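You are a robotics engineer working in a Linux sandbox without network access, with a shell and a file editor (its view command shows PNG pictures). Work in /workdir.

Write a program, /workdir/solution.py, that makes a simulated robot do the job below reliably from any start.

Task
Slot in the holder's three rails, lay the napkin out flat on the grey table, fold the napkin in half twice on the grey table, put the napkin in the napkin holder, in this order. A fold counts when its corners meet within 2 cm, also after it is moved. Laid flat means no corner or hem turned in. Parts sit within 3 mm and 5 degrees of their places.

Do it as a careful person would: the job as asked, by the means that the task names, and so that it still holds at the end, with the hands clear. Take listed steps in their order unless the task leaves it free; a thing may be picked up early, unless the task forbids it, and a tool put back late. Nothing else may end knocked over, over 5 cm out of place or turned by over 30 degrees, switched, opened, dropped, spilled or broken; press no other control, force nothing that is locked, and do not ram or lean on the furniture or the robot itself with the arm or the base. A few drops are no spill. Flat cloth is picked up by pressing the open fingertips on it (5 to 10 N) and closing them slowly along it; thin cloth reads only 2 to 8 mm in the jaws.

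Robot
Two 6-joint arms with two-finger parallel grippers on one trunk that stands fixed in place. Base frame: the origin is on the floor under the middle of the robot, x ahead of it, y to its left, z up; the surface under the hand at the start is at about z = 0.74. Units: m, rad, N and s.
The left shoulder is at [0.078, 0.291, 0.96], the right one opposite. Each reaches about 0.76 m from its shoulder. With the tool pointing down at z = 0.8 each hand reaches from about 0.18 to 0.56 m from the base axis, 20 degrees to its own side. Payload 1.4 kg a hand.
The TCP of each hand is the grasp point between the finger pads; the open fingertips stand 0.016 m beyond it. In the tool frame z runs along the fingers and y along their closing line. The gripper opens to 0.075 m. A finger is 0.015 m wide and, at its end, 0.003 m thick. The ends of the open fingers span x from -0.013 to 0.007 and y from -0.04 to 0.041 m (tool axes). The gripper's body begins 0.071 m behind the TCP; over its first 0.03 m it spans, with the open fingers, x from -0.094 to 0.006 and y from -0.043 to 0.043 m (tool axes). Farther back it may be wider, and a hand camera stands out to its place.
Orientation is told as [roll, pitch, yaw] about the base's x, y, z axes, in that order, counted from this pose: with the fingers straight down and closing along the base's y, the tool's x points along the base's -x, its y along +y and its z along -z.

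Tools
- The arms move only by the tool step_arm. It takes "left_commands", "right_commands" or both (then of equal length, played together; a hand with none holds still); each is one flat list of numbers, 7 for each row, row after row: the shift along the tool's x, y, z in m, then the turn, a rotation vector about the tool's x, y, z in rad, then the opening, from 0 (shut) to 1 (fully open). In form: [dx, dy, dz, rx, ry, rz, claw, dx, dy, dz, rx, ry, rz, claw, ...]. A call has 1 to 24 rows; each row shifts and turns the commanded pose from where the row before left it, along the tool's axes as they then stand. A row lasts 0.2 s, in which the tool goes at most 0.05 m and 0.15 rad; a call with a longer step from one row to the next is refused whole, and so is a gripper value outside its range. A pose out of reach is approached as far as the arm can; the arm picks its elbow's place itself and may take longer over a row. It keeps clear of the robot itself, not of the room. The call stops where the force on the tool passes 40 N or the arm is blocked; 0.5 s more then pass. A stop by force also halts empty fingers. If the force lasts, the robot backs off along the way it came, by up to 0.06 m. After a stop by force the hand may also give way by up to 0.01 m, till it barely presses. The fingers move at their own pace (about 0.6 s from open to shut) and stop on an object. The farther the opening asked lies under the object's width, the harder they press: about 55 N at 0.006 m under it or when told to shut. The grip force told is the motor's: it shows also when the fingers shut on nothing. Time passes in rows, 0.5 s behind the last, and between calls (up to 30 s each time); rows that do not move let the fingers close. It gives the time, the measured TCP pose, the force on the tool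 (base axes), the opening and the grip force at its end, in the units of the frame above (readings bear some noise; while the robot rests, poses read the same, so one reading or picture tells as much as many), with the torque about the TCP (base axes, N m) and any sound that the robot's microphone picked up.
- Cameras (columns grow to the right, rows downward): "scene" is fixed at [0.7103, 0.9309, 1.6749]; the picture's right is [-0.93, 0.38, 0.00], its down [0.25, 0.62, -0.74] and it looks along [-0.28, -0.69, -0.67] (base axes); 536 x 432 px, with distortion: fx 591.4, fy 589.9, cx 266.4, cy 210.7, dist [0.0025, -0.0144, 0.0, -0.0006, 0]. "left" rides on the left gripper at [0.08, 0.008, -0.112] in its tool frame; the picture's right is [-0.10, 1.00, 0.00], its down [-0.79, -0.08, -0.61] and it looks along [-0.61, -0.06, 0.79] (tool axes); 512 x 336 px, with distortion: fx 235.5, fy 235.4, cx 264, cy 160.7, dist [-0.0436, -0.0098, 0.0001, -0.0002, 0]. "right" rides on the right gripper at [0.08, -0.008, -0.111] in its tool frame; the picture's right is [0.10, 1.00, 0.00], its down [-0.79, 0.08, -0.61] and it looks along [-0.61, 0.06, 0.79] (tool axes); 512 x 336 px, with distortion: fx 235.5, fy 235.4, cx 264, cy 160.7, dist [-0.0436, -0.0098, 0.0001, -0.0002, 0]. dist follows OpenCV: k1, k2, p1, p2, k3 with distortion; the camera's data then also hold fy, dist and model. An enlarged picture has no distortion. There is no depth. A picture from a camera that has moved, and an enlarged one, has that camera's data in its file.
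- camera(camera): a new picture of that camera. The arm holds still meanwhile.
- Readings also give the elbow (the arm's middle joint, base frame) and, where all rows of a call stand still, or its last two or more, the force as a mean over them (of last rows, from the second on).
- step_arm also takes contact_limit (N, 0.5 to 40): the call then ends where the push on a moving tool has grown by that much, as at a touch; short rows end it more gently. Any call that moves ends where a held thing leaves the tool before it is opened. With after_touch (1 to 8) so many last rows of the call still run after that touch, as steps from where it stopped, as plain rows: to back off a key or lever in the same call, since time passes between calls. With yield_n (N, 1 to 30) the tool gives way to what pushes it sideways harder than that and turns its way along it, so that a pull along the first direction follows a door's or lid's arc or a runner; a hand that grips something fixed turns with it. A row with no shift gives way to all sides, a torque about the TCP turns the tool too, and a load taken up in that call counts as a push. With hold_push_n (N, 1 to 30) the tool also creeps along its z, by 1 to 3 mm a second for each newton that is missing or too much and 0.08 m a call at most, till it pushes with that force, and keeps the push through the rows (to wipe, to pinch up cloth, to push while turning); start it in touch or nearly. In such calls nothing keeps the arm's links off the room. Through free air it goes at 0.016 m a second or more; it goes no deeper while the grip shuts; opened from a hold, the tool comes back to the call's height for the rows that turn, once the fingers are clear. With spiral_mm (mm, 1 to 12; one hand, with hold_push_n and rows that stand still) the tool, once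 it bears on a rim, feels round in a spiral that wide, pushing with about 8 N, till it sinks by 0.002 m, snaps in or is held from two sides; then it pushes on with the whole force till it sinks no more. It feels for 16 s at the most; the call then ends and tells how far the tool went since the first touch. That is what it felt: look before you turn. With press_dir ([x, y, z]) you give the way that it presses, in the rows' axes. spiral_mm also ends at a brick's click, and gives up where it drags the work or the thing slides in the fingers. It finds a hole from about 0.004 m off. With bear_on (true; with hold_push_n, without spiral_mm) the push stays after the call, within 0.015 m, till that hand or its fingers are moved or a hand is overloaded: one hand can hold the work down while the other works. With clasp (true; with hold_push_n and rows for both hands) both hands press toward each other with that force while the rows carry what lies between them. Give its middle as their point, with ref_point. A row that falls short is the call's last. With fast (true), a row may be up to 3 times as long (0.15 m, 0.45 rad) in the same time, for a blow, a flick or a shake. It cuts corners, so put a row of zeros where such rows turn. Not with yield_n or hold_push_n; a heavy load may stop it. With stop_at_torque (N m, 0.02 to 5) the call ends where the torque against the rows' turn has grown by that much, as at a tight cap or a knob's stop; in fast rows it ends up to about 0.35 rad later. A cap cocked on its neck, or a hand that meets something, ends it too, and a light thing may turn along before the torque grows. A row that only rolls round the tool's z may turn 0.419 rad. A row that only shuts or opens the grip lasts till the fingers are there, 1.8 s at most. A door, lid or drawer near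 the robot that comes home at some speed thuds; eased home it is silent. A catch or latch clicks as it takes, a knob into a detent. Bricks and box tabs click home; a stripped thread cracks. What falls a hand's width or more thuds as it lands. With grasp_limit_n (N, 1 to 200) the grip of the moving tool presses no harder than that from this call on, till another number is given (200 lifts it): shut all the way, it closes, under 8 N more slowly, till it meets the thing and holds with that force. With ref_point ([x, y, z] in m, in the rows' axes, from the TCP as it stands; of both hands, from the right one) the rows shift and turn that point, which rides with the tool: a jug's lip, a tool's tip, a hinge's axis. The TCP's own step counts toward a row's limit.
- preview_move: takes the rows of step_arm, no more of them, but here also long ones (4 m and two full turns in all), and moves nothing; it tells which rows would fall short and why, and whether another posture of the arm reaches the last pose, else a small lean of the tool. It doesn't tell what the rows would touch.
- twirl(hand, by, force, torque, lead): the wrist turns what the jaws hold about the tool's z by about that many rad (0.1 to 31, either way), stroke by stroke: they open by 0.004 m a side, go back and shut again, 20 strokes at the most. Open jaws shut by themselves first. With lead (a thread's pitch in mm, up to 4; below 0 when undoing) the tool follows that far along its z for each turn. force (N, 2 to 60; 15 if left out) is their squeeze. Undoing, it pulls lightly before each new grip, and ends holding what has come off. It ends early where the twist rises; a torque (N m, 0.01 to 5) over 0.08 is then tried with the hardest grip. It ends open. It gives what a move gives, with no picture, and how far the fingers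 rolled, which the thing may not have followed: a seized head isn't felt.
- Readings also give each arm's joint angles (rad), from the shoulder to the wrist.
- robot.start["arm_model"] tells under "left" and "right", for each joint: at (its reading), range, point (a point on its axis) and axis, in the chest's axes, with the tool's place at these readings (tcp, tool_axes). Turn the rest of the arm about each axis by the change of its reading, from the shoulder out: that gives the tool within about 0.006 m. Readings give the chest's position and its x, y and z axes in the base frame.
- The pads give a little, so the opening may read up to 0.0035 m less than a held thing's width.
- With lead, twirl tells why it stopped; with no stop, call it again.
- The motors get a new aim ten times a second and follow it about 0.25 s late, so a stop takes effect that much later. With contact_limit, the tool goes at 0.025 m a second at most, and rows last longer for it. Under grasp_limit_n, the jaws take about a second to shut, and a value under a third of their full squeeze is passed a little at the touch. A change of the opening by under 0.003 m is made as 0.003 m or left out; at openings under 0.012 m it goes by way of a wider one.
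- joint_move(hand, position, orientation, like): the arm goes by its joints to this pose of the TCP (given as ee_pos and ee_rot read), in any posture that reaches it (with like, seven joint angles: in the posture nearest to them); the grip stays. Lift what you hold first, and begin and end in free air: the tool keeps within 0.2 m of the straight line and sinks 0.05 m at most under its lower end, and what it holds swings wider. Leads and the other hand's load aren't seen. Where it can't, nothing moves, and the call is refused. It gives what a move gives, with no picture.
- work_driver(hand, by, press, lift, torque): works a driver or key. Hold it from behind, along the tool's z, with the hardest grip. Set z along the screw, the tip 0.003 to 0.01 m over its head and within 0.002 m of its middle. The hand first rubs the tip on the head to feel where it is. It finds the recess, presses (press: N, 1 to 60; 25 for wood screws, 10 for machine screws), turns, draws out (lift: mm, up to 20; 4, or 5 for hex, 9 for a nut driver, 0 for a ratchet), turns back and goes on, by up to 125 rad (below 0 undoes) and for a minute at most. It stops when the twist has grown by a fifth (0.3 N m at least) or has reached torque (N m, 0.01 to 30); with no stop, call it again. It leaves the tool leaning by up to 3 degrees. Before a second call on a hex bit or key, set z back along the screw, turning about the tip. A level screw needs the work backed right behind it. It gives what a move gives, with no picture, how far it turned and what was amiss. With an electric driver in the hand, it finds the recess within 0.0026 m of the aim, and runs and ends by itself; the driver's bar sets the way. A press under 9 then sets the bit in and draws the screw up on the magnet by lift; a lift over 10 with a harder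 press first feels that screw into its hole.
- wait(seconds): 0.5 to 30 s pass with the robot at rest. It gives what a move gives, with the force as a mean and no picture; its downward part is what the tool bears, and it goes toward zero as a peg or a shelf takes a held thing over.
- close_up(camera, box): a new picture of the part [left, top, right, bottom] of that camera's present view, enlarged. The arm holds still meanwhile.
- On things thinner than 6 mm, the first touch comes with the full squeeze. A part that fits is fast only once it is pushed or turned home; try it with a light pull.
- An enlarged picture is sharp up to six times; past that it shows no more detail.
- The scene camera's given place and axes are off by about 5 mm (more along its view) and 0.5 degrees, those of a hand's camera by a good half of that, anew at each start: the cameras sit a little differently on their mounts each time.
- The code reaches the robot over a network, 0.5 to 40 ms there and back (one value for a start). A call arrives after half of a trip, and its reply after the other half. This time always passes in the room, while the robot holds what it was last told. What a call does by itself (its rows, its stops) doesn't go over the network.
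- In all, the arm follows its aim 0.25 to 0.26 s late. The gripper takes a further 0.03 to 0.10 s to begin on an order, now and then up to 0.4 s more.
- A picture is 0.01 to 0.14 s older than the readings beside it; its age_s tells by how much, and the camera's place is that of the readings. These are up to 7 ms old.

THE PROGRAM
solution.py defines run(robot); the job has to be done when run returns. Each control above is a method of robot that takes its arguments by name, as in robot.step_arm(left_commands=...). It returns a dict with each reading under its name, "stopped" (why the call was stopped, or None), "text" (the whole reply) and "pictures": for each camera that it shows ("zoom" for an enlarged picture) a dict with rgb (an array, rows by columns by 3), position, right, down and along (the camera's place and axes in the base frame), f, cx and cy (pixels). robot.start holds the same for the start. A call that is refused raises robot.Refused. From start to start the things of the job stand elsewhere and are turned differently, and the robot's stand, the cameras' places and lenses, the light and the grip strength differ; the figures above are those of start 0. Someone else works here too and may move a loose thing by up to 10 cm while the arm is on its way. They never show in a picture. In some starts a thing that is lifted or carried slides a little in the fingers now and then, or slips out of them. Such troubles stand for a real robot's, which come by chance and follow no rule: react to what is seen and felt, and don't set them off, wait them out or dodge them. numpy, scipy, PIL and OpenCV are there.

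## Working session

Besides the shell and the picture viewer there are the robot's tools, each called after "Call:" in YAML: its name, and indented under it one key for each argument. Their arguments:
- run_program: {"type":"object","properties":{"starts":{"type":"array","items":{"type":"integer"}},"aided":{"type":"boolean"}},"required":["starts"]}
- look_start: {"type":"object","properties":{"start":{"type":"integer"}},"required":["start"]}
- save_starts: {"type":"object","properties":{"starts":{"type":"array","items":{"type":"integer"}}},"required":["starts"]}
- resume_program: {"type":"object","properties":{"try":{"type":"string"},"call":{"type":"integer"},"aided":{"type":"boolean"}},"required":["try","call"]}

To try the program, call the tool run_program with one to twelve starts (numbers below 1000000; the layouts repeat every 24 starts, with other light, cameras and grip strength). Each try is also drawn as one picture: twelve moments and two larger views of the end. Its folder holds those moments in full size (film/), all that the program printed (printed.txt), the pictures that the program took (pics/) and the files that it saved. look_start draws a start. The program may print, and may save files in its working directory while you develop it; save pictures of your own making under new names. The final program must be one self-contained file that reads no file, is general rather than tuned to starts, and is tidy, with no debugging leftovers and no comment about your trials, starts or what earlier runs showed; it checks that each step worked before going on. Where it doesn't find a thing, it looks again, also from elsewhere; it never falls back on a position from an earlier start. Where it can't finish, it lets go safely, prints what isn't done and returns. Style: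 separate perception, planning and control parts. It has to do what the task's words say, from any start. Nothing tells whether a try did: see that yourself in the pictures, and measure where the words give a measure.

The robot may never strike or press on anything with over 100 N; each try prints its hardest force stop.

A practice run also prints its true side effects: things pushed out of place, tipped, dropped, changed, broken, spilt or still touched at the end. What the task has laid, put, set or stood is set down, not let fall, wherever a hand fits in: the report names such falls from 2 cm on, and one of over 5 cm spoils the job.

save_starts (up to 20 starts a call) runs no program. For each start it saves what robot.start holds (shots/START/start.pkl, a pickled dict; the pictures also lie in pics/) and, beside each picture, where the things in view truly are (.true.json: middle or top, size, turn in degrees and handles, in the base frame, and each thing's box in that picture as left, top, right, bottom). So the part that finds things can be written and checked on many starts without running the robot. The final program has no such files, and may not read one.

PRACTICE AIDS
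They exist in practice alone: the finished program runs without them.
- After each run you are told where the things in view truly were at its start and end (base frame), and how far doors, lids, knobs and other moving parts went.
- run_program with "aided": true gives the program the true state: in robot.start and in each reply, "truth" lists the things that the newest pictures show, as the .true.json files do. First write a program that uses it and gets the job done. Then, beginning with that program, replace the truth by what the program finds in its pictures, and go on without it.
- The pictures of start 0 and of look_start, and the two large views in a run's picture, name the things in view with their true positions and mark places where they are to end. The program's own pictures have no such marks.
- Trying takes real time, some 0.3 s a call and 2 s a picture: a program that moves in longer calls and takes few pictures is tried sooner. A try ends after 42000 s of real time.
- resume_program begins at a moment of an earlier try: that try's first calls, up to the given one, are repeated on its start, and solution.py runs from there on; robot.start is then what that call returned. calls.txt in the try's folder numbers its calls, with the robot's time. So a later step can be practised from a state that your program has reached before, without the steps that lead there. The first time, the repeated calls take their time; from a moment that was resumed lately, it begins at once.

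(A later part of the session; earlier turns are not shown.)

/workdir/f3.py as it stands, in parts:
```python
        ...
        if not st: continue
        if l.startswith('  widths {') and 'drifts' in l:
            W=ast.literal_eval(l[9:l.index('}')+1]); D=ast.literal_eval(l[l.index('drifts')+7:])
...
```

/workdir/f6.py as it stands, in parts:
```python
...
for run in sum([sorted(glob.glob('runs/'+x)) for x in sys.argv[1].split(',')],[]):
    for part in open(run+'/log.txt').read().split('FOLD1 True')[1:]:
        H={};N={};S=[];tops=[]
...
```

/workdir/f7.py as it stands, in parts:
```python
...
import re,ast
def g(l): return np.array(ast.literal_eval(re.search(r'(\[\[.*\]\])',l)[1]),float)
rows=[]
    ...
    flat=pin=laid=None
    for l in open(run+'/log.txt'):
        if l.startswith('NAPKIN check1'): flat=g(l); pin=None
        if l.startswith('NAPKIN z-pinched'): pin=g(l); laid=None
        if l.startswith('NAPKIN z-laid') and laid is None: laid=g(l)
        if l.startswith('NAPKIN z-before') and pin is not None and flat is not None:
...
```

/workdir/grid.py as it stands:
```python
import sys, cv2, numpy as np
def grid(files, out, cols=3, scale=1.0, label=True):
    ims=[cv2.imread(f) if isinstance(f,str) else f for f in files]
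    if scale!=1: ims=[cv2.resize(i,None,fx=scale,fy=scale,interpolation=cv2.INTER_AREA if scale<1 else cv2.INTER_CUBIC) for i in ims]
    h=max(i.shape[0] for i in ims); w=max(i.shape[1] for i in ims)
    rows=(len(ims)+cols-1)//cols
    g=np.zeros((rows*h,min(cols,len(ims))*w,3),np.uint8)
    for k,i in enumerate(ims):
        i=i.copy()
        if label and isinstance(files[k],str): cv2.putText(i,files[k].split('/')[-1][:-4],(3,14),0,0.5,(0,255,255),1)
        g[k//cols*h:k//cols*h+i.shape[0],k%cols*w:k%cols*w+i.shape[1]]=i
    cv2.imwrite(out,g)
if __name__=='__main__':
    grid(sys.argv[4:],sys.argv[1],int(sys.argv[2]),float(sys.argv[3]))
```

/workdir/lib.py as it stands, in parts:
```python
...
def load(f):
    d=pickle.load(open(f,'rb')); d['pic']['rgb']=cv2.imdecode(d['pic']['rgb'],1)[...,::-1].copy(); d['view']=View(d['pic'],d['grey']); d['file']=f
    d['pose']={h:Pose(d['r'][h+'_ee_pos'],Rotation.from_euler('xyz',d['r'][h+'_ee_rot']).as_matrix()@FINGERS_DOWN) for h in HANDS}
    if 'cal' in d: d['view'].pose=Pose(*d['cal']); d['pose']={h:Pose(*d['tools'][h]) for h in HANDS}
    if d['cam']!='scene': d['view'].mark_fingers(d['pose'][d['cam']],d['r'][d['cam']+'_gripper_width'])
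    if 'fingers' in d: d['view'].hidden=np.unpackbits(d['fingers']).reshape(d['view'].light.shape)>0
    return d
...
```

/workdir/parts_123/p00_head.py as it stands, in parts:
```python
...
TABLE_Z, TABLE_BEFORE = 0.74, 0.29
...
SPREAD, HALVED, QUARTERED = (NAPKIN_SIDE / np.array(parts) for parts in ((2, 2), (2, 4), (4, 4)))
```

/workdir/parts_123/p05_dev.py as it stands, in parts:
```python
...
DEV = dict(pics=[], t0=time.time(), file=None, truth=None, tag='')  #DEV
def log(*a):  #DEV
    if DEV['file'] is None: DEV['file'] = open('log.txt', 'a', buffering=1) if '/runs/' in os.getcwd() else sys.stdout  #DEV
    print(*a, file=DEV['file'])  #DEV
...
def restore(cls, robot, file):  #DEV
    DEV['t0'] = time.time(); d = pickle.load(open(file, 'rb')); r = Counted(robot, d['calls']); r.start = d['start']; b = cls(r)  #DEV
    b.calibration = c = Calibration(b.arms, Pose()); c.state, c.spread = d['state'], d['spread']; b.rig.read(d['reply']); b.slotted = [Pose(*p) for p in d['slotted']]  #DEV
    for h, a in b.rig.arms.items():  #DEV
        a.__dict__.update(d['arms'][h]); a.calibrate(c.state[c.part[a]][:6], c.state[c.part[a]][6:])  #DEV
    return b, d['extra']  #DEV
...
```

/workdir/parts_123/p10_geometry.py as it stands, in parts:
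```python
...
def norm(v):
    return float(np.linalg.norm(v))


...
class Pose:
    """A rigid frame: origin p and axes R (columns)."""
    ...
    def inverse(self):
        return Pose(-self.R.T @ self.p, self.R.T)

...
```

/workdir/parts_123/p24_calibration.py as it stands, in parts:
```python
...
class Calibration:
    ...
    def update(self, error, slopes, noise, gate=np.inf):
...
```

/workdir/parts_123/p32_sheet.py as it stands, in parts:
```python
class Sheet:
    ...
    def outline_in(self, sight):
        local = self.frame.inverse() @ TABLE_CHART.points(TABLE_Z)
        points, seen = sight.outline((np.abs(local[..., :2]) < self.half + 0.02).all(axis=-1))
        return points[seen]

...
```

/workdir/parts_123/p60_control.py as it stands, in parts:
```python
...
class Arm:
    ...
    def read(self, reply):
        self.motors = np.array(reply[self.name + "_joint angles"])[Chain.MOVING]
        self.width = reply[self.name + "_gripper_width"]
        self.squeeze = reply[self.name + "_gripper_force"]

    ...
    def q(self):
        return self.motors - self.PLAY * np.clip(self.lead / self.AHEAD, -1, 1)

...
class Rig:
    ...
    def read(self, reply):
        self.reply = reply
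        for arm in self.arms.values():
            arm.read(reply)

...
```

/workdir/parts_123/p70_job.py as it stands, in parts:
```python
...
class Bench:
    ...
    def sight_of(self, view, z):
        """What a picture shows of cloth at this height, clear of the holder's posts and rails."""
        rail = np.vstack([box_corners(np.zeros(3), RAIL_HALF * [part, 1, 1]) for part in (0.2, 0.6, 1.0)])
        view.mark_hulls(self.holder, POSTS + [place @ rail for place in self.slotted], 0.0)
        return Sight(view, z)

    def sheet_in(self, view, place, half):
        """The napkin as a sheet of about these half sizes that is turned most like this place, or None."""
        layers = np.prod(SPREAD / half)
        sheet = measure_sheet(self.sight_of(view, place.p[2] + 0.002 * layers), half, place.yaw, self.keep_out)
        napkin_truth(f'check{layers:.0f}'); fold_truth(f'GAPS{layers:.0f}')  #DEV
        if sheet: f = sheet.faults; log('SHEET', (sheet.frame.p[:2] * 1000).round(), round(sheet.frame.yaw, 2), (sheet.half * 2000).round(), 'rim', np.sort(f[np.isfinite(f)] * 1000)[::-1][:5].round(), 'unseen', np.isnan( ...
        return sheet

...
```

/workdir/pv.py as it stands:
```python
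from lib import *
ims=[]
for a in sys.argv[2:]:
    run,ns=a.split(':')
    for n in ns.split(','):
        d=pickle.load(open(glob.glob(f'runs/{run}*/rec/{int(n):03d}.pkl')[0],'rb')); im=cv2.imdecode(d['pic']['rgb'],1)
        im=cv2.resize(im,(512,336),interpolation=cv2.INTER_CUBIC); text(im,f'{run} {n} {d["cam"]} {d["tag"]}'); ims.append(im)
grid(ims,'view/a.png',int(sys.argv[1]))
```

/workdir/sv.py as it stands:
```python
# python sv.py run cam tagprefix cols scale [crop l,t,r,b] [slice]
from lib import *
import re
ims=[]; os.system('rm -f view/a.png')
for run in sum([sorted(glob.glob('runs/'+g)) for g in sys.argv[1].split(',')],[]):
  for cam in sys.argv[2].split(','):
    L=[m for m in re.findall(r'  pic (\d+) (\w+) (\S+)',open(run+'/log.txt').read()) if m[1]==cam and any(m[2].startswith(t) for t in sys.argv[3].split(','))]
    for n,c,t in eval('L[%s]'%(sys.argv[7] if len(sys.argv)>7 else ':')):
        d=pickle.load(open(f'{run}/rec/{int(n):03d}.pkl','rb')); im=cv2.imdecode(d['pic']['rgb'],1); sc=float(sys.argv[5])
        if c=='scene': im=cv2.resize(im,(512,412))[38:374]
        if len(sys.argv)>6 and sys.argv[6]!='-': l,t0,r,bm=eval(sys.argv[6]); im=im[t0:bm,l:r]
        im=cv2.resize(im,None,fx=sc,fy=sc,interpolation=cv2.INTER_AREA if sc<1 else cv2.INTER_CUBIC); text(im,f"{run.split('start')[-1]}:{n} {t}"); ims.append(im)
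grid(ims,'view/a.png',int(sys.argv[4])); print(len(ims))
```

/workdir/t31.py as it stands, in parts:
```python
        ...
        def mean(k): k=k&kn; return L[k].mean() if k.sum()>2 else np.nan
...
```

```bash
cd /workdir && python f7.py '123_*' v | head -24; cat parts/p32*; python sv.py '123_start253,123_start250,123_start249' scene,right,left z-at0.32,z-at0.12,at0.32,at0.12 7 0.42
```

```text
123 241 [-10 -12  -7 -10  -4  -7   3  -6  -3  -9]
123 241 [-10  -6  -8  -6  -2  -2   1   1  -1  -2]
123 243 [ -8 -16 -12  -8  -9  -5   3  -1  -9  -6]
123 245 [15  3  8  8  4  6  5  2  6  5]
123 247 [-17 -10 -11 -11   6  11   8 -35   7   9]
123 247 [-17  -5 -11  -3 -13 -13   3   5 -14 -13]
123 249 [ 7 -1  7  4  8  2  0 -3  8  1]
123 250 [ -6 -22 -13 -12 -16 -15 -12   3 -15 -14]
123 251 [-6 -6 -5 -3  0 -2  2  3  0 -3]
123 251 [-12 -22 -10 -22  -6 -16   1  -4  -6 -18]
123 253 [11 10 12 10  8  3 -1  4  8  3]
123 255 [ 9 10  8 12  5  1  0  1  4  2]
123 255 [  0  -7  -1  -1 -18 -19 -27   5 -19 -18]
123 257 [ -9  -8  -9  -5 -16 -15   2  27 -15 -15]
123 257 [ -8 -17 -10 -12  -5  -8   3   1  -4  -7]
123 259 [-10  -6  -8  -5  -7  -4   1   2  -6  -5]
123 263 [6 7 7 4 5 1 4 4 4 0]
123 263 [-9 -7 -6 -8 -2 -5  3  4 -2 -5]
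18 flatL flatR pinL pinR laidL laidR yL yR befL befR
[-7.8 -6.6 -7.3 -4.8 -3.2 -4.3  2.1  2.3 -2.4 -4.6] [ 9.5  9.3  8.   8.5  8.3  8.1  7.5 10.9  8.4  7.7]
[[ 1.    0.71  0.93  0.83  0.5   0.37 -0.16  0.24  0.48  0.44]
 [ 0.71  1.    0.87  0.93  0.63  0.57  0.14  0.14  0.59  0.62]
 [ 0.93  0.87  1.    0.87  0.66  0.49 -0.04  0.11  0.63  0.54]
 [ 0.83  0.93  0.87  1.    0.48  0.47 -0.05  0.25  0.45  0.53]


class Sheet:
    """The napkin lying as a rectangle: frame is its middle, half its half sizes.

    Once it is measured, faults tells how far the cloth's outline strays from each point of the rim; nan where that didn't show."""

    RIM = np.array([point for s in np.linspace(-1, 1, 12, endpoint=False) for point in ((s, -1), (1, s), (-s, 1), (-1, -s))])
    CORNERS = np.abs(RIM).min(axis=1) == 1

    def __init__(self, frame, half):
        self.frame, self.half, self.faults = frame, np.array(half, float), None

    @classmethod
    def around(cls, napkin, half, yaw):
        """The rectangle of these half sizes, the longer one first, that covers the napkin best, turned as near to yaw as can be."""
        box = cv2.boxPoints(cv2.minAreaRect(napkin.points[:, :2].astype(np.float32)))
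        longer = max(box[1] - box[0], box[2] - box[1], key=norm)
        period = np.pi / 2 if half[0] == half[1] else np.pi
        return cls(flat_pose(at_height(box.mean(axis=0), TABLE_Z), yaw + wrap(heading(longer) - yaw, period)), half)

    def at(self, u, v):
        """The point at these parts of the half sizes."""
        return self.frame @ [u * self.half[0], v * self.half[1], 0.0]

    @property
    def rim(self):
        return np.array([self.at(u, v) for u, v in self.RIM])

    def outline_in(self, sight):
        local = self.frame.inverse() @ TABLE_CHART.points(TABLE_Z)
        points, seen = sight.outline((np.abs(local[..., :2]) < self.half + 0.02).all(axis=-1))
        return points[seen]

    def fitted(self, points, give=0.004):
        """The rectangle that fits outline points best. Its half sizes may give by about so much."""
        sheet = self
        for scale in (0.02, 0.01, 0.005, 0.003, 0.003):
            local = (sheet.frame.inverse() @ points)[:, :2]
            axis = (np.abs(local) - sheet.half).argmax(axis=1)
            normal = np.eye(2)[axis] * np.sign(local)
            errors = (local * normal).sum(axis=1) - sheet.half[axis]
            slopes = np.c_[normal, local[:, 0] * normal[:, 1] - local[:, 1] * normal[:, 0], np.abs(normal)]
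            weights = 1 / (1 + (errors / scale) ** 2) / 0.01 ** 2
            firm = 1 / np.square([0.03, 0.03, 0.3, give, give])
            step = np.linalg.solve(slopes.T @ (weights[:, None] * slopes) + np.diag(firm),
                                   slopes.T @ (weights * errors) + firm * np.r_[0, 0, 0, self.half - sheet.half])
            sheet = Sheet(sheet.frame @ flat_pose([step[0], step[1], 0.0], step[2]), sheet.half + step[3:])
        return sheet

    def measured(self, sight):
        """This sheet as a picture shows it, or None."""
        points = self.outline_in(sight)
        if len(points) < 150:
            return None
        sheet = self.fitted(points)
        shown = ndimage.map_coordinates(ndimage.binary_erosion(sight.known, iterations=6), TABLE_CHART.index(sheet.rim).T, order=0)
        gaps = np.linalg.norm(sheet.rim[:, None, :2] - points[None, :, :2], axis=-1).min(axis=1)
        sheet.faults = np.where(shown, gaps, np.nan)
        return sheet

    def is_spread(self, least=0.145):
        """Whether the cloth roughly is a rectangle, of at least these half sizes."""
        return self.half.min() > least and (self.faults < 0.012).mean() > 0.55

    def has_size(self, half):
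        spare = self.half - half
        return spare.max() < 0.008 and spare.min() > (-0.004 if (half == SPREAD).all() else -0.012)

    def ragged(self, half):
        """The points of the rim where a sheet of these half sizes lacks a corner or a piece of hem, or has cloth sticking out.

        The ends of a quarter's last crease may be rounded."""
        return self.rim[self.faults > (0.01 + 0.0025 * self.CORNERS if (half == SPREAD).all() else 0.018 + 0.012 * (self.RIM[:, 0] < -0.6))]

    def is_neat(self, half):
        return self.has_size(half) and len(self.ragged(half)) == 0 and np.isnan(self.faults).mean() < 0.4


def measure_sheet(sight, half, yaw, keep_out):
    """The cloth in a picture as a rectangle of about these half sizes. None if there is none."""
    napkin = Napkin([sight], keep_out)
    return Sheet.around(napkin, half, yaw).measured(sight) if napkin.found else None
14
```

View /workdir/view/a.png

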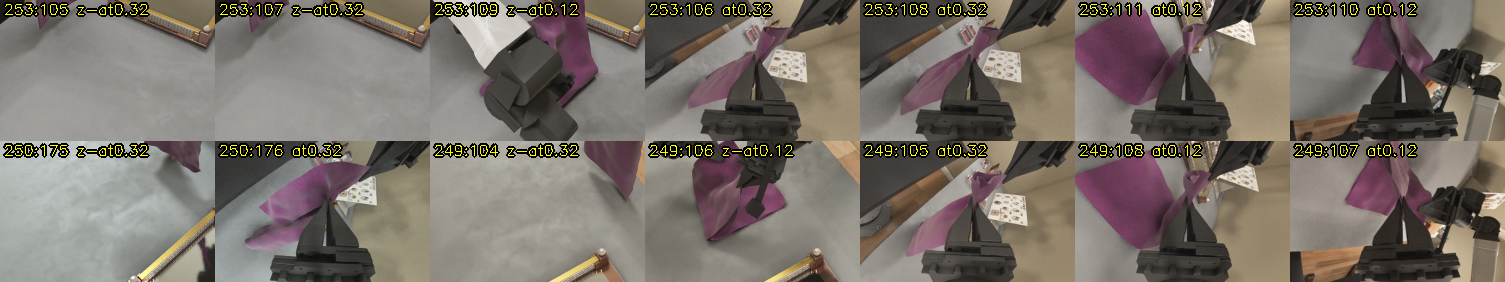

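```bash
cd /workdir && cat > f8.py <<'E'
from lib import *
import re,ast
def g(l): return np.array(ast.literal_eval(re.search(r'(\[\[.*\]\])',l)[1]))
for run in sum([sorted(glob.glob('runs/'+x)) for x in sys.argv[1].split(',')],[]):
    for part in open(run+'/log.txt').read().split('FOLD1 True')[1:]:
        part=part.split('FOLD2')[0]; H={}; W={}
        for l in part.splitlines():
            if l.startswith('HEM '): k=l.split()[1]; H.setdefault(k,g(l)); H['last'+k]=g(l); W.setdefault(k,l.split()[2:4])
        if 'at0.32' not in H: continue
        h=H['lastat0.32']; o=np.argsort(H['before'][:4,0]); far=o[2:]
        low=re.findall(r"lower (.*)",part); low=[re.sub(r"array|[\(\)\{\}'\.,]|left|right|:",'',x) for x in low]
        a=H.get('left'); gap=a is not None and round(np.linalg.norm(a[:4,None]-a[:4],axis=-1).max())
        print(re.sub(' +',' ',f"{run[-3:]} w{float(W['aside'][0])*1e4:.0f},{float(W['at0.32'][0])*1e4:.0f},{float(W['at0.32'][1])*1e4:.0f} n{part.count('  hang ')} low{(h[far]-h[4])[:,:2].ravel()} hands{h[4]-h[5]} {low} gap {gap}"))
E
python f8.py '114_*,122_*,123_*'
```

```text
167 w22,22,20 n2 low[12 17 12 20] hands[ 0 90 40] [' [ 49 -59] [ 71 -52]', ' [-0 -3] None'] gap 18
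168 w22,22,19 n3 low[20 23 2 30] hands[-3 80 43] [' [ 23 -35] [ 27 -36]', ' [ 0 -0] None'] gap 28
169 w21,21,18 n2 low[25 34 7 31] hands[ 2 83 39] [' [ 19 -39] [ 37 -31]', ' [-1 -2] None'] gap 24
169 w19,21,18 n2 low[40 28 -1 27] hands[-1 84 39] [' [ 11 -42] [ 34 -30]', ' [-0 -3] None'] gap 41
170 w20,22,18 n2 low[28 44 23 38] hands[-1 79 44] [' [ 36 -32] [ 52 -46]', ' [-0 6] None'] gap 14
171 w21,21,19 n1 low[42 46 38 42] hands[ 1 91 32] [' [ 33 -27] [ 37 -31]', ' [-2 1] None'] gap 13
172 w22,22,19 n1 low[15 22 3 13] hands[ 1 82 31] [' [ 13 -49] None', ' [1 1] [21 2]'] gap 22
172 w22,22,19 n2 low[20 33 11 31] hands[ 0 85 36] [' [ 21 -29] [ 35 -35]', ' [-1 2] None'] gap 14
173 w22,22,18 n2 low[21 26 19 33] hands[-1 76 36] [' [ 44 -45] [ 64 -49]', ' [5 5] None'] gap 17
174 w21,21,21 n2 low[ 3 42 4 5] hands[-3 83 42] [' [ 64 -14] [ 47 -28]', ' [1 5] None'] gap 57
175 w20,20,18 n1 low[27 5 28 17] hands[-3 94 25] [' [ 50 -36] [ 52 -43]', ' [-2 4] None'] gap 12
176 w23,23,19 n1 low[-31 10 -16 20] hands[ 1 87 28] [' [ 6 -31] None', ' [-1 1] None'] gap 20
177 w19,22,19 n2 low[19 34 12 27] hands[-1 87 37] [' [ 24 -38] [ 37 -38]', ' [4 4] None'] gap 19
178 w22,22,19 n2 low[22 15 38 27] hands[ 1 88 18] [' [ 27 -29] None', ' [-7 -6] None'] gap 29
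216 w21,21,18 n1 low[24 42 23 51] hands[-1 87 40] [' [ 31 -19] [ 27 -14]', ' [-3 -2] None'] gap False
217 w22,22,18 n1 low[29 23 -7 11] hands[-4 86 39] [' [ 28 -42] [ 37 -27]', ' [ 1 -6] None'] gap 24
220 w22,22,22 n2 low[-4 4 4 10] hands[-5 91 16] [' [ 8 -33] None', ' [-3 -1] None'] gap 11
222 w21,22,19 n2 low[ 8 34 -10 26] hands[-1 90 50] [' [ 60 -31] [ 58 -33]', ' [2 1] None'] gap 14
222 w21,21,19 n2 low[ 14 35 -18 30] hands[-6 82 44] [' [ 48 -25] [ 43 -25]', ' [ 1 -1] None'] gap 43
224 w21,21,18 n2 low[ 1 36 -10 29] hands[-3 91 22] [' [ 14 -26] None', ' [-0 -1] None'] gap 11
228 w22,22,19 n1 low[-5 24 -8 17] hands[-3 87 36] [' [ 19 -46] [ 33 -37]', ' [ 2 -6] None'] gap 16
230 w23,23,20 n1 low[25 19 37 23] hands[-3 76 25] [' [ 27 -28] [ 36 -27]', ' [-4 0] [ 9 -1]'] gap 8
232 w21,21,17 n1 low[19 29 18 22] hands[-2 94 34] [' [ 38 -31] [ 37 -28]', ' [-1 -2] None'] gap 17
232 w21,21,21 n4 low[ 19 -45 19 -42] hands[ -3 89 -11] [' None [ 48 -46]', ' None None'] gap 102
234 w22,22,20 n1 low[33 35 4 30] hands[-2 83 38] [' [ 29 -36] [ 38 -37]', ' [-0 1] None'] gap 9
236 w22,22,20 n1 low[27 37 16 39] hands[-4 88 41] [' [ 30 -39] [ 33 -26]', ' [-0 -8] None'] gap 17
236 w22,22,17 n2 low[13 -5 23 1] hands[-5 80 25] [' [ 34 -69] None', ' [8 4] None'] gap 20
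238 w16,16,18 n1 low[ 13 -107 -13 -6] hands[ -2 109 46] [' [ 43 -67] None', ' [ 2 -1] None'] gap 116
238 w18,18,21 n2 low[ 0 3 2 13] hands[-3 91 44] [' [ 65 -59] [ 65 -47]', ' [ 8 -3] None'] gap 38
241 w22,22,17 n2 low[54 17 15 6] hands[-5 75 28] [' [ 38 -48] [ 57 -48]', ' [-1 2] None'] gap 29
241 w22,22,17 n2 low[ 6 -3 3 1] hands[-3 92 24] [' [ 20 -55] [ 46 -41]', ' [ 2 -5] None'] gap 18
243 w22,22,20 n2 low[31 37 33 35] hands[-4 90 28] [' [ 8 -33] None', ' [-6 0] None'] gap 21
245 w20,20,18 n1 low[22 1 21 9] hands[-2 77 40] [' [ 48 -54] [ 57 -31]', ' [ -2 -12] None'] gap 36
247 w17,17,19 n1 low[ 48 -65 45 -21] hands[-3 94 51] [' None [ 76 -17]', ' None None'] gap 109
247 w22,22,19 n1 low[18 30 1 7] hands[-2 94 36] [' [ 33 -43] [24 6]', ' [ -2 -26] None'] gap 36
249 w19,19,19 n1 low[20 13 26 23] hands[-4 77 36] [' [ 38 -62] None', ' [1 2] [22 -4]'] gap 13
250 w16,16,19 n1 low[ 2 0 34 -98] hands[ 0 100 32] [] gap False
251 w22,22,19 n2 low[ 0 24 -14 23] hands[-5 96 26] [' [ 10 -39] None', ' [-1 -1] None'] gap 21
251 w22,22,19 n2 low[14 6 4 13] hands[-6 92 19] [' [ 4 -52] None', ' [ 1 -1] [16 8]'] gap 31
253 w22,22,18 n2 low[20 -3 29 8] hands[-5 93 29] [' None None', ' None None'] gap 96
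255 w21,21,18 n2 low[19 12 23 14] hands[-1 90 19] [' [ 13 -28] None', ' [-3 1] None'] gap 12
257 w20,20,17 n1 low[ 2 28 15 4] hands[-5 85 37] [' [ 15 -52] [ 35 -20]', ' [ 0 -16] [ 6 17]'] gap 45
257 w22,22,20 n1 low[-12 37 -16 39] hands[-4 81 39] [' [ 33 -29] [ 42 -29]', ' [-2 1] None'] gap 23
259 w22,22,18 n1 low[25 43 25 43] hands[-4 82 42] [' [ 11 -19] None', ' [-2 -0] None'] gap 15
263 w22,22,19 n1 low[ 7 32 32 31] hands[-5 84 36] [' [ 58 -43] [ 78 -50]', ' [-1 3] None'] gap 14
263 w22,22,19 n1 low[31 44 27 45] hands[-4 84 39] [' [ 63 -31] [ 68 -36]', ' [-3 1] None'] gap 21
```

```bash
cd /workdir && cat > f9.py <<'E'
from lib import *
import re,ast
def g(l): return np.array(ast.literal_eval(re.search(r'(\[\[.*\]\])',l)[1]),float)
num=lambda s:[float(x) for x in re.findall(r'-?\d+\.?\d*(?:e-?\d+)?',s.replace('float64',''))]
rows=[]
for run in sum([sorted(glob.glob('runs/'+x)) for x in sys.argv[1].split(',')],[]):
    flat=pin=laid=None; I={}
    for l in open(run+'/log.txt'):
        if l.startswith('NAPKIN check1'): flat=g(l); pin=None; I={h:dict(n=0,c=[]) for h in('left','right')}
        if l.startswith('  corner ') and I and pin is None: h=l.split()[1]; I[h]['c'].append(num(l.split('[')[1])[0])
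        if l.startswith('  slips') and I:
            for h,v in re.findall(r"'(\w+)': np.float64\((\S+?)\)",l): I[h]['slip']=float(v)
        if l.startswith('  pressed') and I: I[l.split()[1]]['press']=num(l)[0]
        if l.startswith('  widths {') and I:
            for (h,v),d in zip(re.findall(r"'(\w+)': ([\d.]+)",l),num(l.split('drifts')[1])): I[h].update(w=float(v)*1e3,drift=d,n=I[h]['n']+1)
        if l.startswith('NAPKIN z-pinched'): pin=g(l); laid=None
        if l.startswith('NAPKIN z-laid') and laid is None and pin is not None:
            laid=g(l); c=flat.mean(0); idx={(int(p[0]>c[0]),int(p[1]>c[1])):i for i,p in enumerate(flat)}
            if len(idx)<4: continue
            nl,fl,nr,fr=idx[0,1],idx[1,1],idx[0,0],idx[1,0]
            def N(c): a=(c[nr]+c[fr]-c[nl]-c[fl])[:2]; a/=np.linalg.norm(a); return np.array([-a[1],a[0],0])
            for h,n,f in(('left',nl,fl),('right',nr,fr)):
                i=I[h]; y=(laid[f]-laid[n])@N(laid); d=(pin-flat)@N(flat)
                rows.append([y,d[n],-d[f],(flat[f]-flat[n])@N(flat)-330,flat[n,2]-741,flat[f,2]-741,i['slip'],i['press'],i['drift'],i['w'],i['n'],len(i['c'])])
                if abs(y)>11: print(run[5:8],run[-3:],h[0],' '.join('%5.1f'%v for v in rows[-1]),i['c'][-2:])
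R=np.array(rows); print('y dn df len zn zf slip press drift w n nc'); ok=np.abs(R[:,0])<=11; print(len(R),ok.sum()); print(R[ok].mean(0).round(1)); print(R[ok].std(0).round(1)); print(np.corrcoef(R[np.abs(R[:,0])<45].T)[0].round(2))
E
python f9.py '11[1-9]_*,12[0-3]_*'
```

```text
Traceback (most recent call last):
  File "/workdir/f9.py", line 15, in <module>
    for (h,v),d in zip(re.findall(r"'(\w+)': ([\d.]+)",l),num(l.split('drifts')[1])): I[h].update(w=float(v)*1e3,drift=d,n=I[h]['n']+1)
                                                              ~~~~~~~~~~~~~~~~~^^^
IndexError: list index out of range
```

```bash
cd /workdir && sed -i "s/if l.startswith('  widths {') and I:/if l.startswith('  widths {') and I and 'drifts' in l:/; s/dict(n=0,c=\[\])/dict(n=0,c=[],slip=0,press=0,drift=0,w=0)/" f9.py && python f9.py '11[3-9]_*,12[0-3]_*'
```

```text
114 168 r  17.6  23.0  19.2   2.0   0.0   0.0   0.4  -1.4   2.7   1.9   1.0   2.0 [0.6, 5.9]
114 174 l  13.4  18.6  20.0   2.2   1.0   0.0   2.0  -1.5  -0.1   1.8   1.0   2.0 [0.4, -2.1]
114 174 r  22.6  47.6  20.2   2.3   0.0   0.0  -1.2   0.3  -2.0   2.1   1.0   2.0 [3.0, 3.0]
114 174 l  14.8  17.7  22.3  -5.7   3.0  18.0   1.0  -1.0   1.2   1.8   1.0   2.0 [-2.3, -3.9]
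114 177 l  11.7  18.9  17.2   2.5   0.0   3.0   1.0  -1.1   1.7   1.9   1.0   2.0 [-0.8, 2.2]
114 178 l  21.6  33.3  25.7   2.5   0.0   0.0  -0.3  -1.3   2.4   2.2   1.0   2.0 [-8.7, 6.3]
114 178 r  12.4  16.5  18.1  -6.9   0.0   7.0  -0.8  -0.7   0.0   1.9   1.0   2.0 [-0.7, 5.7]
118 190 l  14.3  52.7  28.7  -0.7   0.0   0.0  -0.3  -0.9   1.2   2.1   1.0   2.0 [-1.3, -15.8]
118 191 r -17.2  14.9  26.3  -6.8   0.0   0.0   1.8  -1.4   5.1   1.8   1.0   2.0 [-1.8, -5.6]
121 203 r -16.0  18.9  38.5   4.8   0.0   4.0  -2.1   0.7  -0.4   1.7   1.0   2.0 [-6.0, 0.8]
121 207 l  12.4  21.8  13.1  -2.3   5.0   1.0  -0.4  -0.9   4.1   2.0   1.0   2.0 [-1.3, 2.5]
121 207 r  15.6  21.3  23.8  -0.3  13.0   1.0   1.3  -1.4  -1.5   2.0   1.0   2.0 [3.0, 5.6]
121 209 r -33.1  22.8  34.5   2.7   0.0   1.0   0.8   1.4   2.5   2.1   1.0   2.0 [-4.7, 2.4]
122 217 l  15.7  17.1  20.3 -10.4  10.0   0.0   0.4  -0.9   1.1   2.2   1.0   2.0 [-3.6, -6.0]
122 222 l  16.0  21.1  15.4  -2.6  12.0   4.0   1.7  -1.4   1.1   1.9   1.0   2.0 [2.4, -3.5]
122 222 r  12.0  25.2  12.7   1.8   0.0   0.0   1.6  -1.3   1.7   1.9   1.0   2.0 [0.9, 2.3]
122 228 l  17.2  17.3  21.5   0.5   0.0   3.0   1.6  -1.1   2.8   1.9   1.0   2.0 [1.2, 1.6]
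122 238 l  36.3  13.9  38.0   0.4   0.0   0.0  -0.5  -0.6   2.7   2.1   1.0   2.0 [-0.8, -18.4]
122 238 l  28.4  36.4  31.2   0.5   0.0   1.0  -0.6  -1.1   2.5   2.1   1.0   2.0 [1.2, -14.4]
123 247 r -34.8  17.7  17.8  -8.0   0.0  11.0   0.7  -1.3   4.8   1.9   1.0   2.0 [-8.4, -0.3]
123 250 l -11.9  31.6  26.8  -3.1   5.0   0.0   0.7  -0.5   1.3   1.9   1.0   2.0 [-14.5, 0.7]
123 255 l -26.6  20.8  41.7   0.4   0.0   0.0  -0.5  -0.3   0.3   1.8   1.0   2.0 [-3.7, 0.6]
123 257 r  27.2  28.8  17.1  -7.4   0.0   0.0   1.0   0.9  -0.3   2.0   1.0   2.0 [-1.9, -4.0]
y dn df len zn zf slip press drift w n nc
148 125
[ 1.5 20.3 17.9 -0.4  1.6  2.5 -0.2 -0.8  0.8  1.9  1.   2. ]
[3.7 4.2 4.5 4.3 3.5 4.3 1.2 0.6 1.5 0.2 0.1 0.2]
[ 1.    0.2  -0.1   0.1   0.03 -0.18  0.02 -0.09 -0.01  0.07 -0.05 -0.05]
```

```bash
cd /workdir && for r in 122_start238 118_start190 123_start250 114_start178; do grep -B1 "  corner left\|  over left" runs/$r/log.txt | grep -v "^--" | head -8 | paste - - | cut -c1-130; grep "^FOLD {" runs/$r/log.txt | head -1; done
```

```text
  pic 99 left over	  over left [10.4 -7.5  0. ] -0.009 [335. 332.] [nan nan nan  5.]
  pic 100 left corner	  corner left (-1, np.float64(1.0)) 128 [-0.8 -4.1  0. ] 0.01
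  pic 101 left corner	  corner left (1, np.float64(1.0)) 121 [-18.4   3.3   0. ] 0.011
  pic 110 left corner	  corner left (-1, 1) 153 [-17.5  17.8   0. ] -0.048
FOLD {'left': [0.412, 0.005, 0.74, -1.46, 0.2, 0.002], 'right': [0.437, -0.289, 0.74, -1.46, 0.3, -0.02]}
  pic 46 left over	  over left [7.5 5.  0. ] 0.012 [335. 328.] [nan nan nan  1.]
  pic 47 left corner	  corner left (-1, np.float64(1.0)) 133 [-1.3 -1.4  0. ] 0.011
  pic 48 left corner	  corner left (1, np.float64(1.0)) 116 [-15.8  -5.6   0. ] -0.014
  pic 57 left corner	  corner left (-1, 1) 132 [-20.7   2.2   0. ] 0.077
FOLD {'left': [0.399, -0.007, 0.74, -1.54, 0.2, 0.002], 'right': [0.408, -0.301, 0.74, -1.54, 0.3, -0.02]}
  pic 158 left over	  over left [ 8.  -8.1  0. ] -0.007 [336. 330.] [nan nan nan nan]
  pic 159 left corner	  corner left (-1, np.float64(1.0)) 142 [-14.5   3.    0. ] -0.0
  pic 160 left corner	  corner left (1, np.float64(1.0)) 138 [0.7 6.4 0. ] -0.022
  pic 169 left corner	  corner left (-1, 1) 146 [-15.2   8.8   0. ] 0.013
FOLD {'left': [0.432, -0.044, 0.74, -1.66, 0.2, 0.002], 'right': [0.4, -0.331, 0.74, -1.66, 0.3, -0.02]}
  pic 211 left over	  over left [ 2.8 -3.   0. ] 0.019 [335. 323.] [ 7.  2. nan nan]
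  pic 212 left over	  over left [-1.  -4.5  0. ] -0.014 [338. 330.] [nan nan nan  2.]
  pic 213 left corner	  corner left (-1, np.float64(1.0)) 140 [-8.7  3.5  0. ] 0.001
  pic 214 left corner	  corner left (1, np.float64(1.0)) 133 [ 6.3 -2.4  0. ] 0.011
FOLD {'left': [0.385, -0.035, 0.74, -1.27, 0.2, 0.002], 'right': [0.461, -0.309, 0.74, -1.27, 0.3, -0.02]}
```

```bash
cd /workdir && python pv.py 3 122_start238:99,100,101 118_start190:46,47,48 123_start250:158,159,160; grep -A4 "pic 100 left" runs/122_start238/log.txt | cut -c1-200
```

```text
  pic 100 left corner
  corner left (-1, np.float64(1.0)) 128 [-0.8 -4.1  0. ] 0.01
    t=664.0 real=1343 l n=11 tip=[539.2  29.5 802.3] miss=[-0.5 -4.5 -1.3] rot=[ 0.3 -0.2 -0.3] lag=[ -0.  50. -67.  38.   3. -14.] F=[-9.9, 7.2, 1.1] w=0.0741 gf=0.0 
  RESYNC left [ 0. -4.  0.  0.  1.  3.] 664.8 
    t=665.5 real=1344 l n=1 tip=[539.5  23.7 805.5] miss=[-0.8  1.4 -4.5] rot=[ 0.5  0.4 -0. ] lag=[ 10.  32. -19.  17.  18.  17.] F=[-6.1, 3.8, 0.2] w=0.0741 gf=0.0 
```

View /workdir/view/a.png

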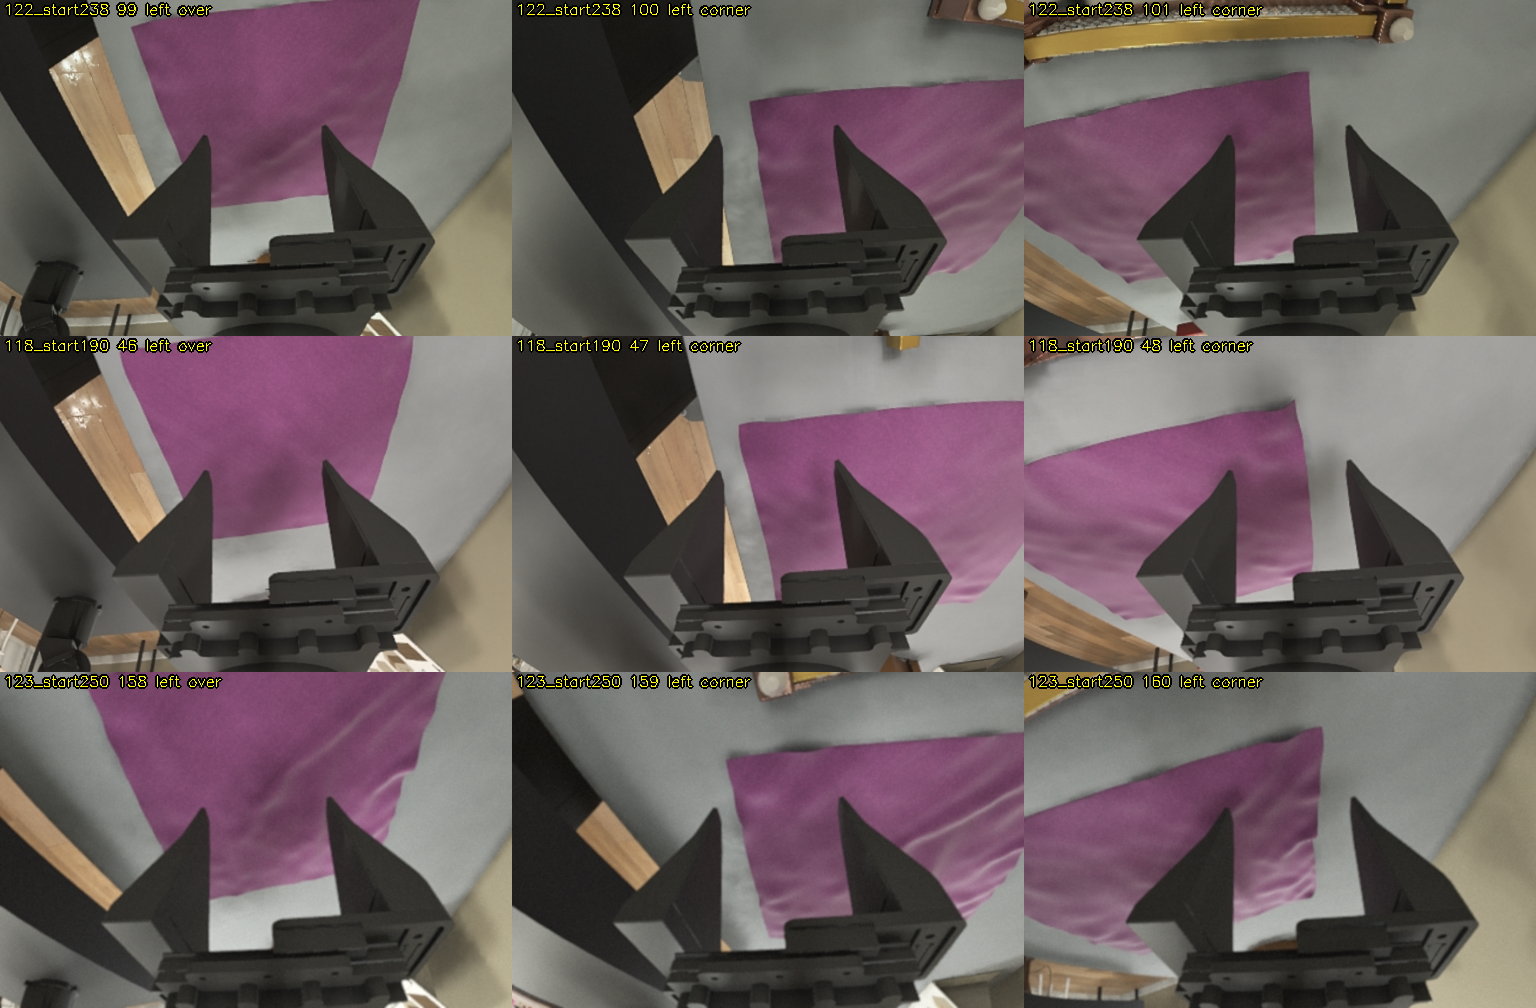

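```bash
cd /workdir && sed "s/len(i\['c'\])\])/h=='left',*(i['c']*2)[-2:]])/; s/if abs(y)>11: print/if 0: print/" f9.py | head -n -1 > f9b.py && cat >> f9b.py <<'E'
R=np.array(rows,float)
for left in(1,0):
    Q=R[R[:,11]==left]; y=np.clip(Q[:,0],-20,20); X=np.c_[np.ones(len(Q)),Q[:,12],Q[:,13],Q[:,6],Q[:,8]]
    k=np.linalg.lstsq(X,y,rcond=None)[0]; r=y-X@k; print('left' if left else 'right',len(Q),'1 c1 c2 slip drift',k.round(2),'+-',(r.std()*np.sqrt(np.diag(np.linalg.inv(X.T@X)))).round(2),'mean',X.mean(0).round(1),y.mean().round(1),y.std().round(1),r.std().round(1))
E
python f9b.py '11[3-9]_*,12[0-3]_*'
cat > f10.py <<'E'
# skew as the scene camera measures it against truth
from lib import *
import re,ast,io,contextlib
class R: start=None; Refused=Exception
def g(l): return np.array(ast.literal_eval(re.search(r'(\[\[.*\]\])',l)[1]),float)
rows=[]
def skew_of(s,points):
    local=(s.frame.inverse()@points)[:,:2]; beyond=np.abs(local)-s.half; axis=beyond.argmax(1); e=beyond.max(1)
    lever=np.sign(local).prod(1)*np.abs(local[np.arange(len(local)),1-axis]); ok=np.abs(e)<.012
    sl=[]
    for a in(0,1):
        num=den=0
        for sg in(-1,1):
            m=ok&(axis==a)&(np.sign(local[:,a])==sg)
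            if m.sum()>10: l=lever[m]-lever[m].mean(); num+=l@e[m]; den+=l@l
        sl.append(num/den)
    return -sum(sl)*330
for run in sum([sorted(glob.glob('runs/'+x)) for x in sys.argv[1].split(',')],[]):
    flat=pin=laid=None
    for l in open(run+'/log.txt'):
        if l.startswith('NAPKIN check1'): flat=g(l); pin=None
        if 'scene z-check' in l: n=int(l.split()[1])
        if l.startswith('CHECKPOINT flat'): ck=l.split()[1]
        if l.startswith('NAPKIN z-pinched'): pin=g(l); laid=None
        if l.startswith('NAPKIN z-laid') and laid is None and pin is not None:
            laid=g(l); c=flat.mean(0); idx={(int(p[0]>c[0]),int(p[1]>c[1])):i for i,p in enumerate(flat)}
            if len(idx)<4: continue
            nl,fl,nr,fr=idx[0,1],idx[1,1],idx[0,0],idx[1,0]
            def skew(c):
                a=(c[nr]+c[fr]-c[nl]-c[fl])[:2]; a/=np.linalg.norm(a); n=np.array([-a[1],a[0]])
                return [(c[fl]-c[nl]+c[fr]-c[nr])[:2]@a/2,(c[fl]-c[nl]-c[fr]+c[nr])[:2]@n/2]
            with contextlib.redirect_stdout(io.StringIO()):
                DEV['file']=io.StringIO(); bb,_=restore(Bench,R,f'{run}/ck_{ck}.pkl'); d=load(f'{run}/rec/{n:03d}.pkl')
                s=bb.sheet_in(d['view'],Pose([.4,-.1,TABLE_Z]),SPREAD); P=s.outline_in(bb.sight_of(d['view'],TABLE_Z+.002))
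            rows.append([skew_of(s,P),skew(flat)[0],*skew(laid)])
R=np.array(rows); print(len(R),R.mean(0),R.std(0)); print(np.corrcoef(R.T).round(2))
for i in(0,1):
    X=np.c_[np.ones(len(R)),R[:,i],R[:,3]]; y=R[:,2]; k=np.linalg.lstsq(X,y,rcond=None)[0]; print(k,(y-X@k).std())
E
python f10.py '114_*,12[1-3]_*'
```

```text
left 74 1 c1 c2 slip drift [ 3.14  0.41 -0.4   0.98  0.94] +- [0.95 0.23 0.14 0.66 0.52] mean [ 1.  -1.5 -0.5 -0.3  1.1] 3.4 6.6 5.8
right 74 1 c1 c2 slip drift [ 3.22  0.78 -0.01  0.09 -0.67] +- [1.26 0.33 0.29 0.62 0.53] mean [ 1.  -1.7  1.9  0.   0.8] 1.4 7.5 7.1
61 [-2.3418 -1.8722 -0.6672  1.2439] [7.1964 9.0207 9.0666 5.7495]
[[ 1.    0.78  0.7   0.09]
 [ 0.78  1.    0.81 -0.  ]
 [ 0.7   0.81  1.    0.44]
 [ 0.09 -0.    0.44  1.  ]]
[0.5688 0.8429 0.5931] 5.473189963062482
[-0.0077  0.8118  0.6917] 3.577937663919783
```

```bash
cd /workdir && sed -i "s/rows.append(\[skew_of(s,P),skew(flat)\[0\],\*skew(laid)\])/rows.append([skew_of(s,P),skew(flat)[0],*skew(laid)]); keep.append((run,(s.frame.inverse()@P)[:,:2],s.half,s.faults[Sheet.CORNERS],rows[-1]))/; s/^rows=\[\]/rows=[]; keep=[]/" f10.py && echo "pickle.dump(keep,open('skew.pkl','wb'))" >> f10.py && python f10.py '114_*,12[1-3]_*' >/dev/null; cat > f11.py <<'E'
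import pickle,numpy as np
K=pickle.load(open('skew.pkl','rb')); R=np.array([k[4] for k in K])
def ends(local,half,t0):
    beyond=np.abs(local)-half; axis=beyond.argmax(1); e=beyond.max(1); t=np.sign(local).prod(1)*np.abs(local/half).min(1); tot=0
    for a in(0,1):
        d=[]
        for sg in(-1,1):
            m=(axis==a)&(np.sign(local[:,a])==sg)&(np.abs(e)<.015); p,q=m&(t>t0),m&(t<-t0)
            if min(p.sum(),q.sum())>3: d.append((np.median(e[p])-np.median(e[q]))/(t[p].mean()-t[q].mean())*2)
        tot+=np.mean(d) if d else 0
    return -tot*1000
def diag(local,half):
    return -(np.ptp(local@[1,1])-np.ptp(local@[1,-1]))/2*1000
def pooled(local,half,p):
    e=(np.abs(local)-half).max(1); t=np.sign(local).prod(1)*np.abs(local/half).min(1); w=np.abs(t)**p*(np.abs(e)<.015)
    return -(w*t)@e/((w*t)@t)*4000
print(sum(np.isnan(k[3]).any() for k in K),'with hidden corner')
for name,f in [('slope',None),('e.5',lambda l,h:ends(l,h,.5)),('e.7',lambda l,h:ends(l,h,.7)),('e.85',lambda l,h:ends(l,h,.85)),('diag',diag),('p0',lambda l,h:pooled(l,h,0)),('p4',lambda l,h:pooled(l,h,4))]:
    m=np.array([f(k[1],k[2]) for k in K]) if f else R[:,0]
    X=np.c_[np.ones(len(R)),m,R[:,3]]; y=R[:,2]; k=np.linalg.lstsq(X,y,rcond=None)[0]; print(name,k.round(2),(y-X@k).std().round(2),'vs truth',(m-R[:,1]).std().round(1),np.median(np.abs(m-R[:,1])).round(1))
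    if name=='diag': print(' '.join(f'{q[0][-3:]}{"h"*int(np.isnan(q[3]).sum())}:{a:.0f}/{q[4][1]:.0f}' for q,a in zip(K,m)))
E
python f11.py
```

```text
16 with hidden corner
slope [0.57 0.84 0.59] 5.47 vs truth 5.7 3.7
e.5 [0.57 0.81 0.6 ] 5.8 vs truth 5.9 4.2
e.7 [0.55 0.88 0.55] 5.75 vs truth 5.9 3.4
e.85 [0.69 0.98 0.58] 5.18 vs truth 5.3 3.7
diag [0.09 0.58 0.66] 5.47 vs truth 6.9 2.4
167h:7/8 168:3/11 169:-9/-10 169:-13/-27 170:-2/-3 171:-4/-3 172:-2/-3 172:-3/-3 173:3/1 174h:0/1 174h:9/13 175h:2/2 176:6/8 177:-0/2 178h:16/9 199:-6/-4 201:-4/-8 201:4/3 203h:11/15 203:-10/-7 205:4/7 207:-6/2 209h:6/8 209h:10/12 211h:4/-2 221:6/4 216:-7/7 217h:-48/-18 220:-2/-3 220:-7/1 222:-10/-8 222:-15/-11 224:4/4 228:-15/-18 228:-5/-15 230:5/0 232:6/-3 232:9/13 234h:2/-1 236:4/-4 236h:13/2 238:-2/-1 238:-3/-2 241:-10/-11 241:-9/-8 243h:-36/-12 245:7/9 247h:-8/-14 247h:-13/-11 249:-4/3 250:-13/-14 251:-7/-6 251:-12/-17 253:6/10 255:1/10 255:-1/-4 257:-10/-9 257:-10/-13 259h:-9/-8 263:7/6 263:-6/-8
p0 [0.51 0.85 0.58] 5.5 vs truth 5.7 3.7
p4 [0.65 0.93 0.57] 5.37 vs truth 5.5 3.4
```

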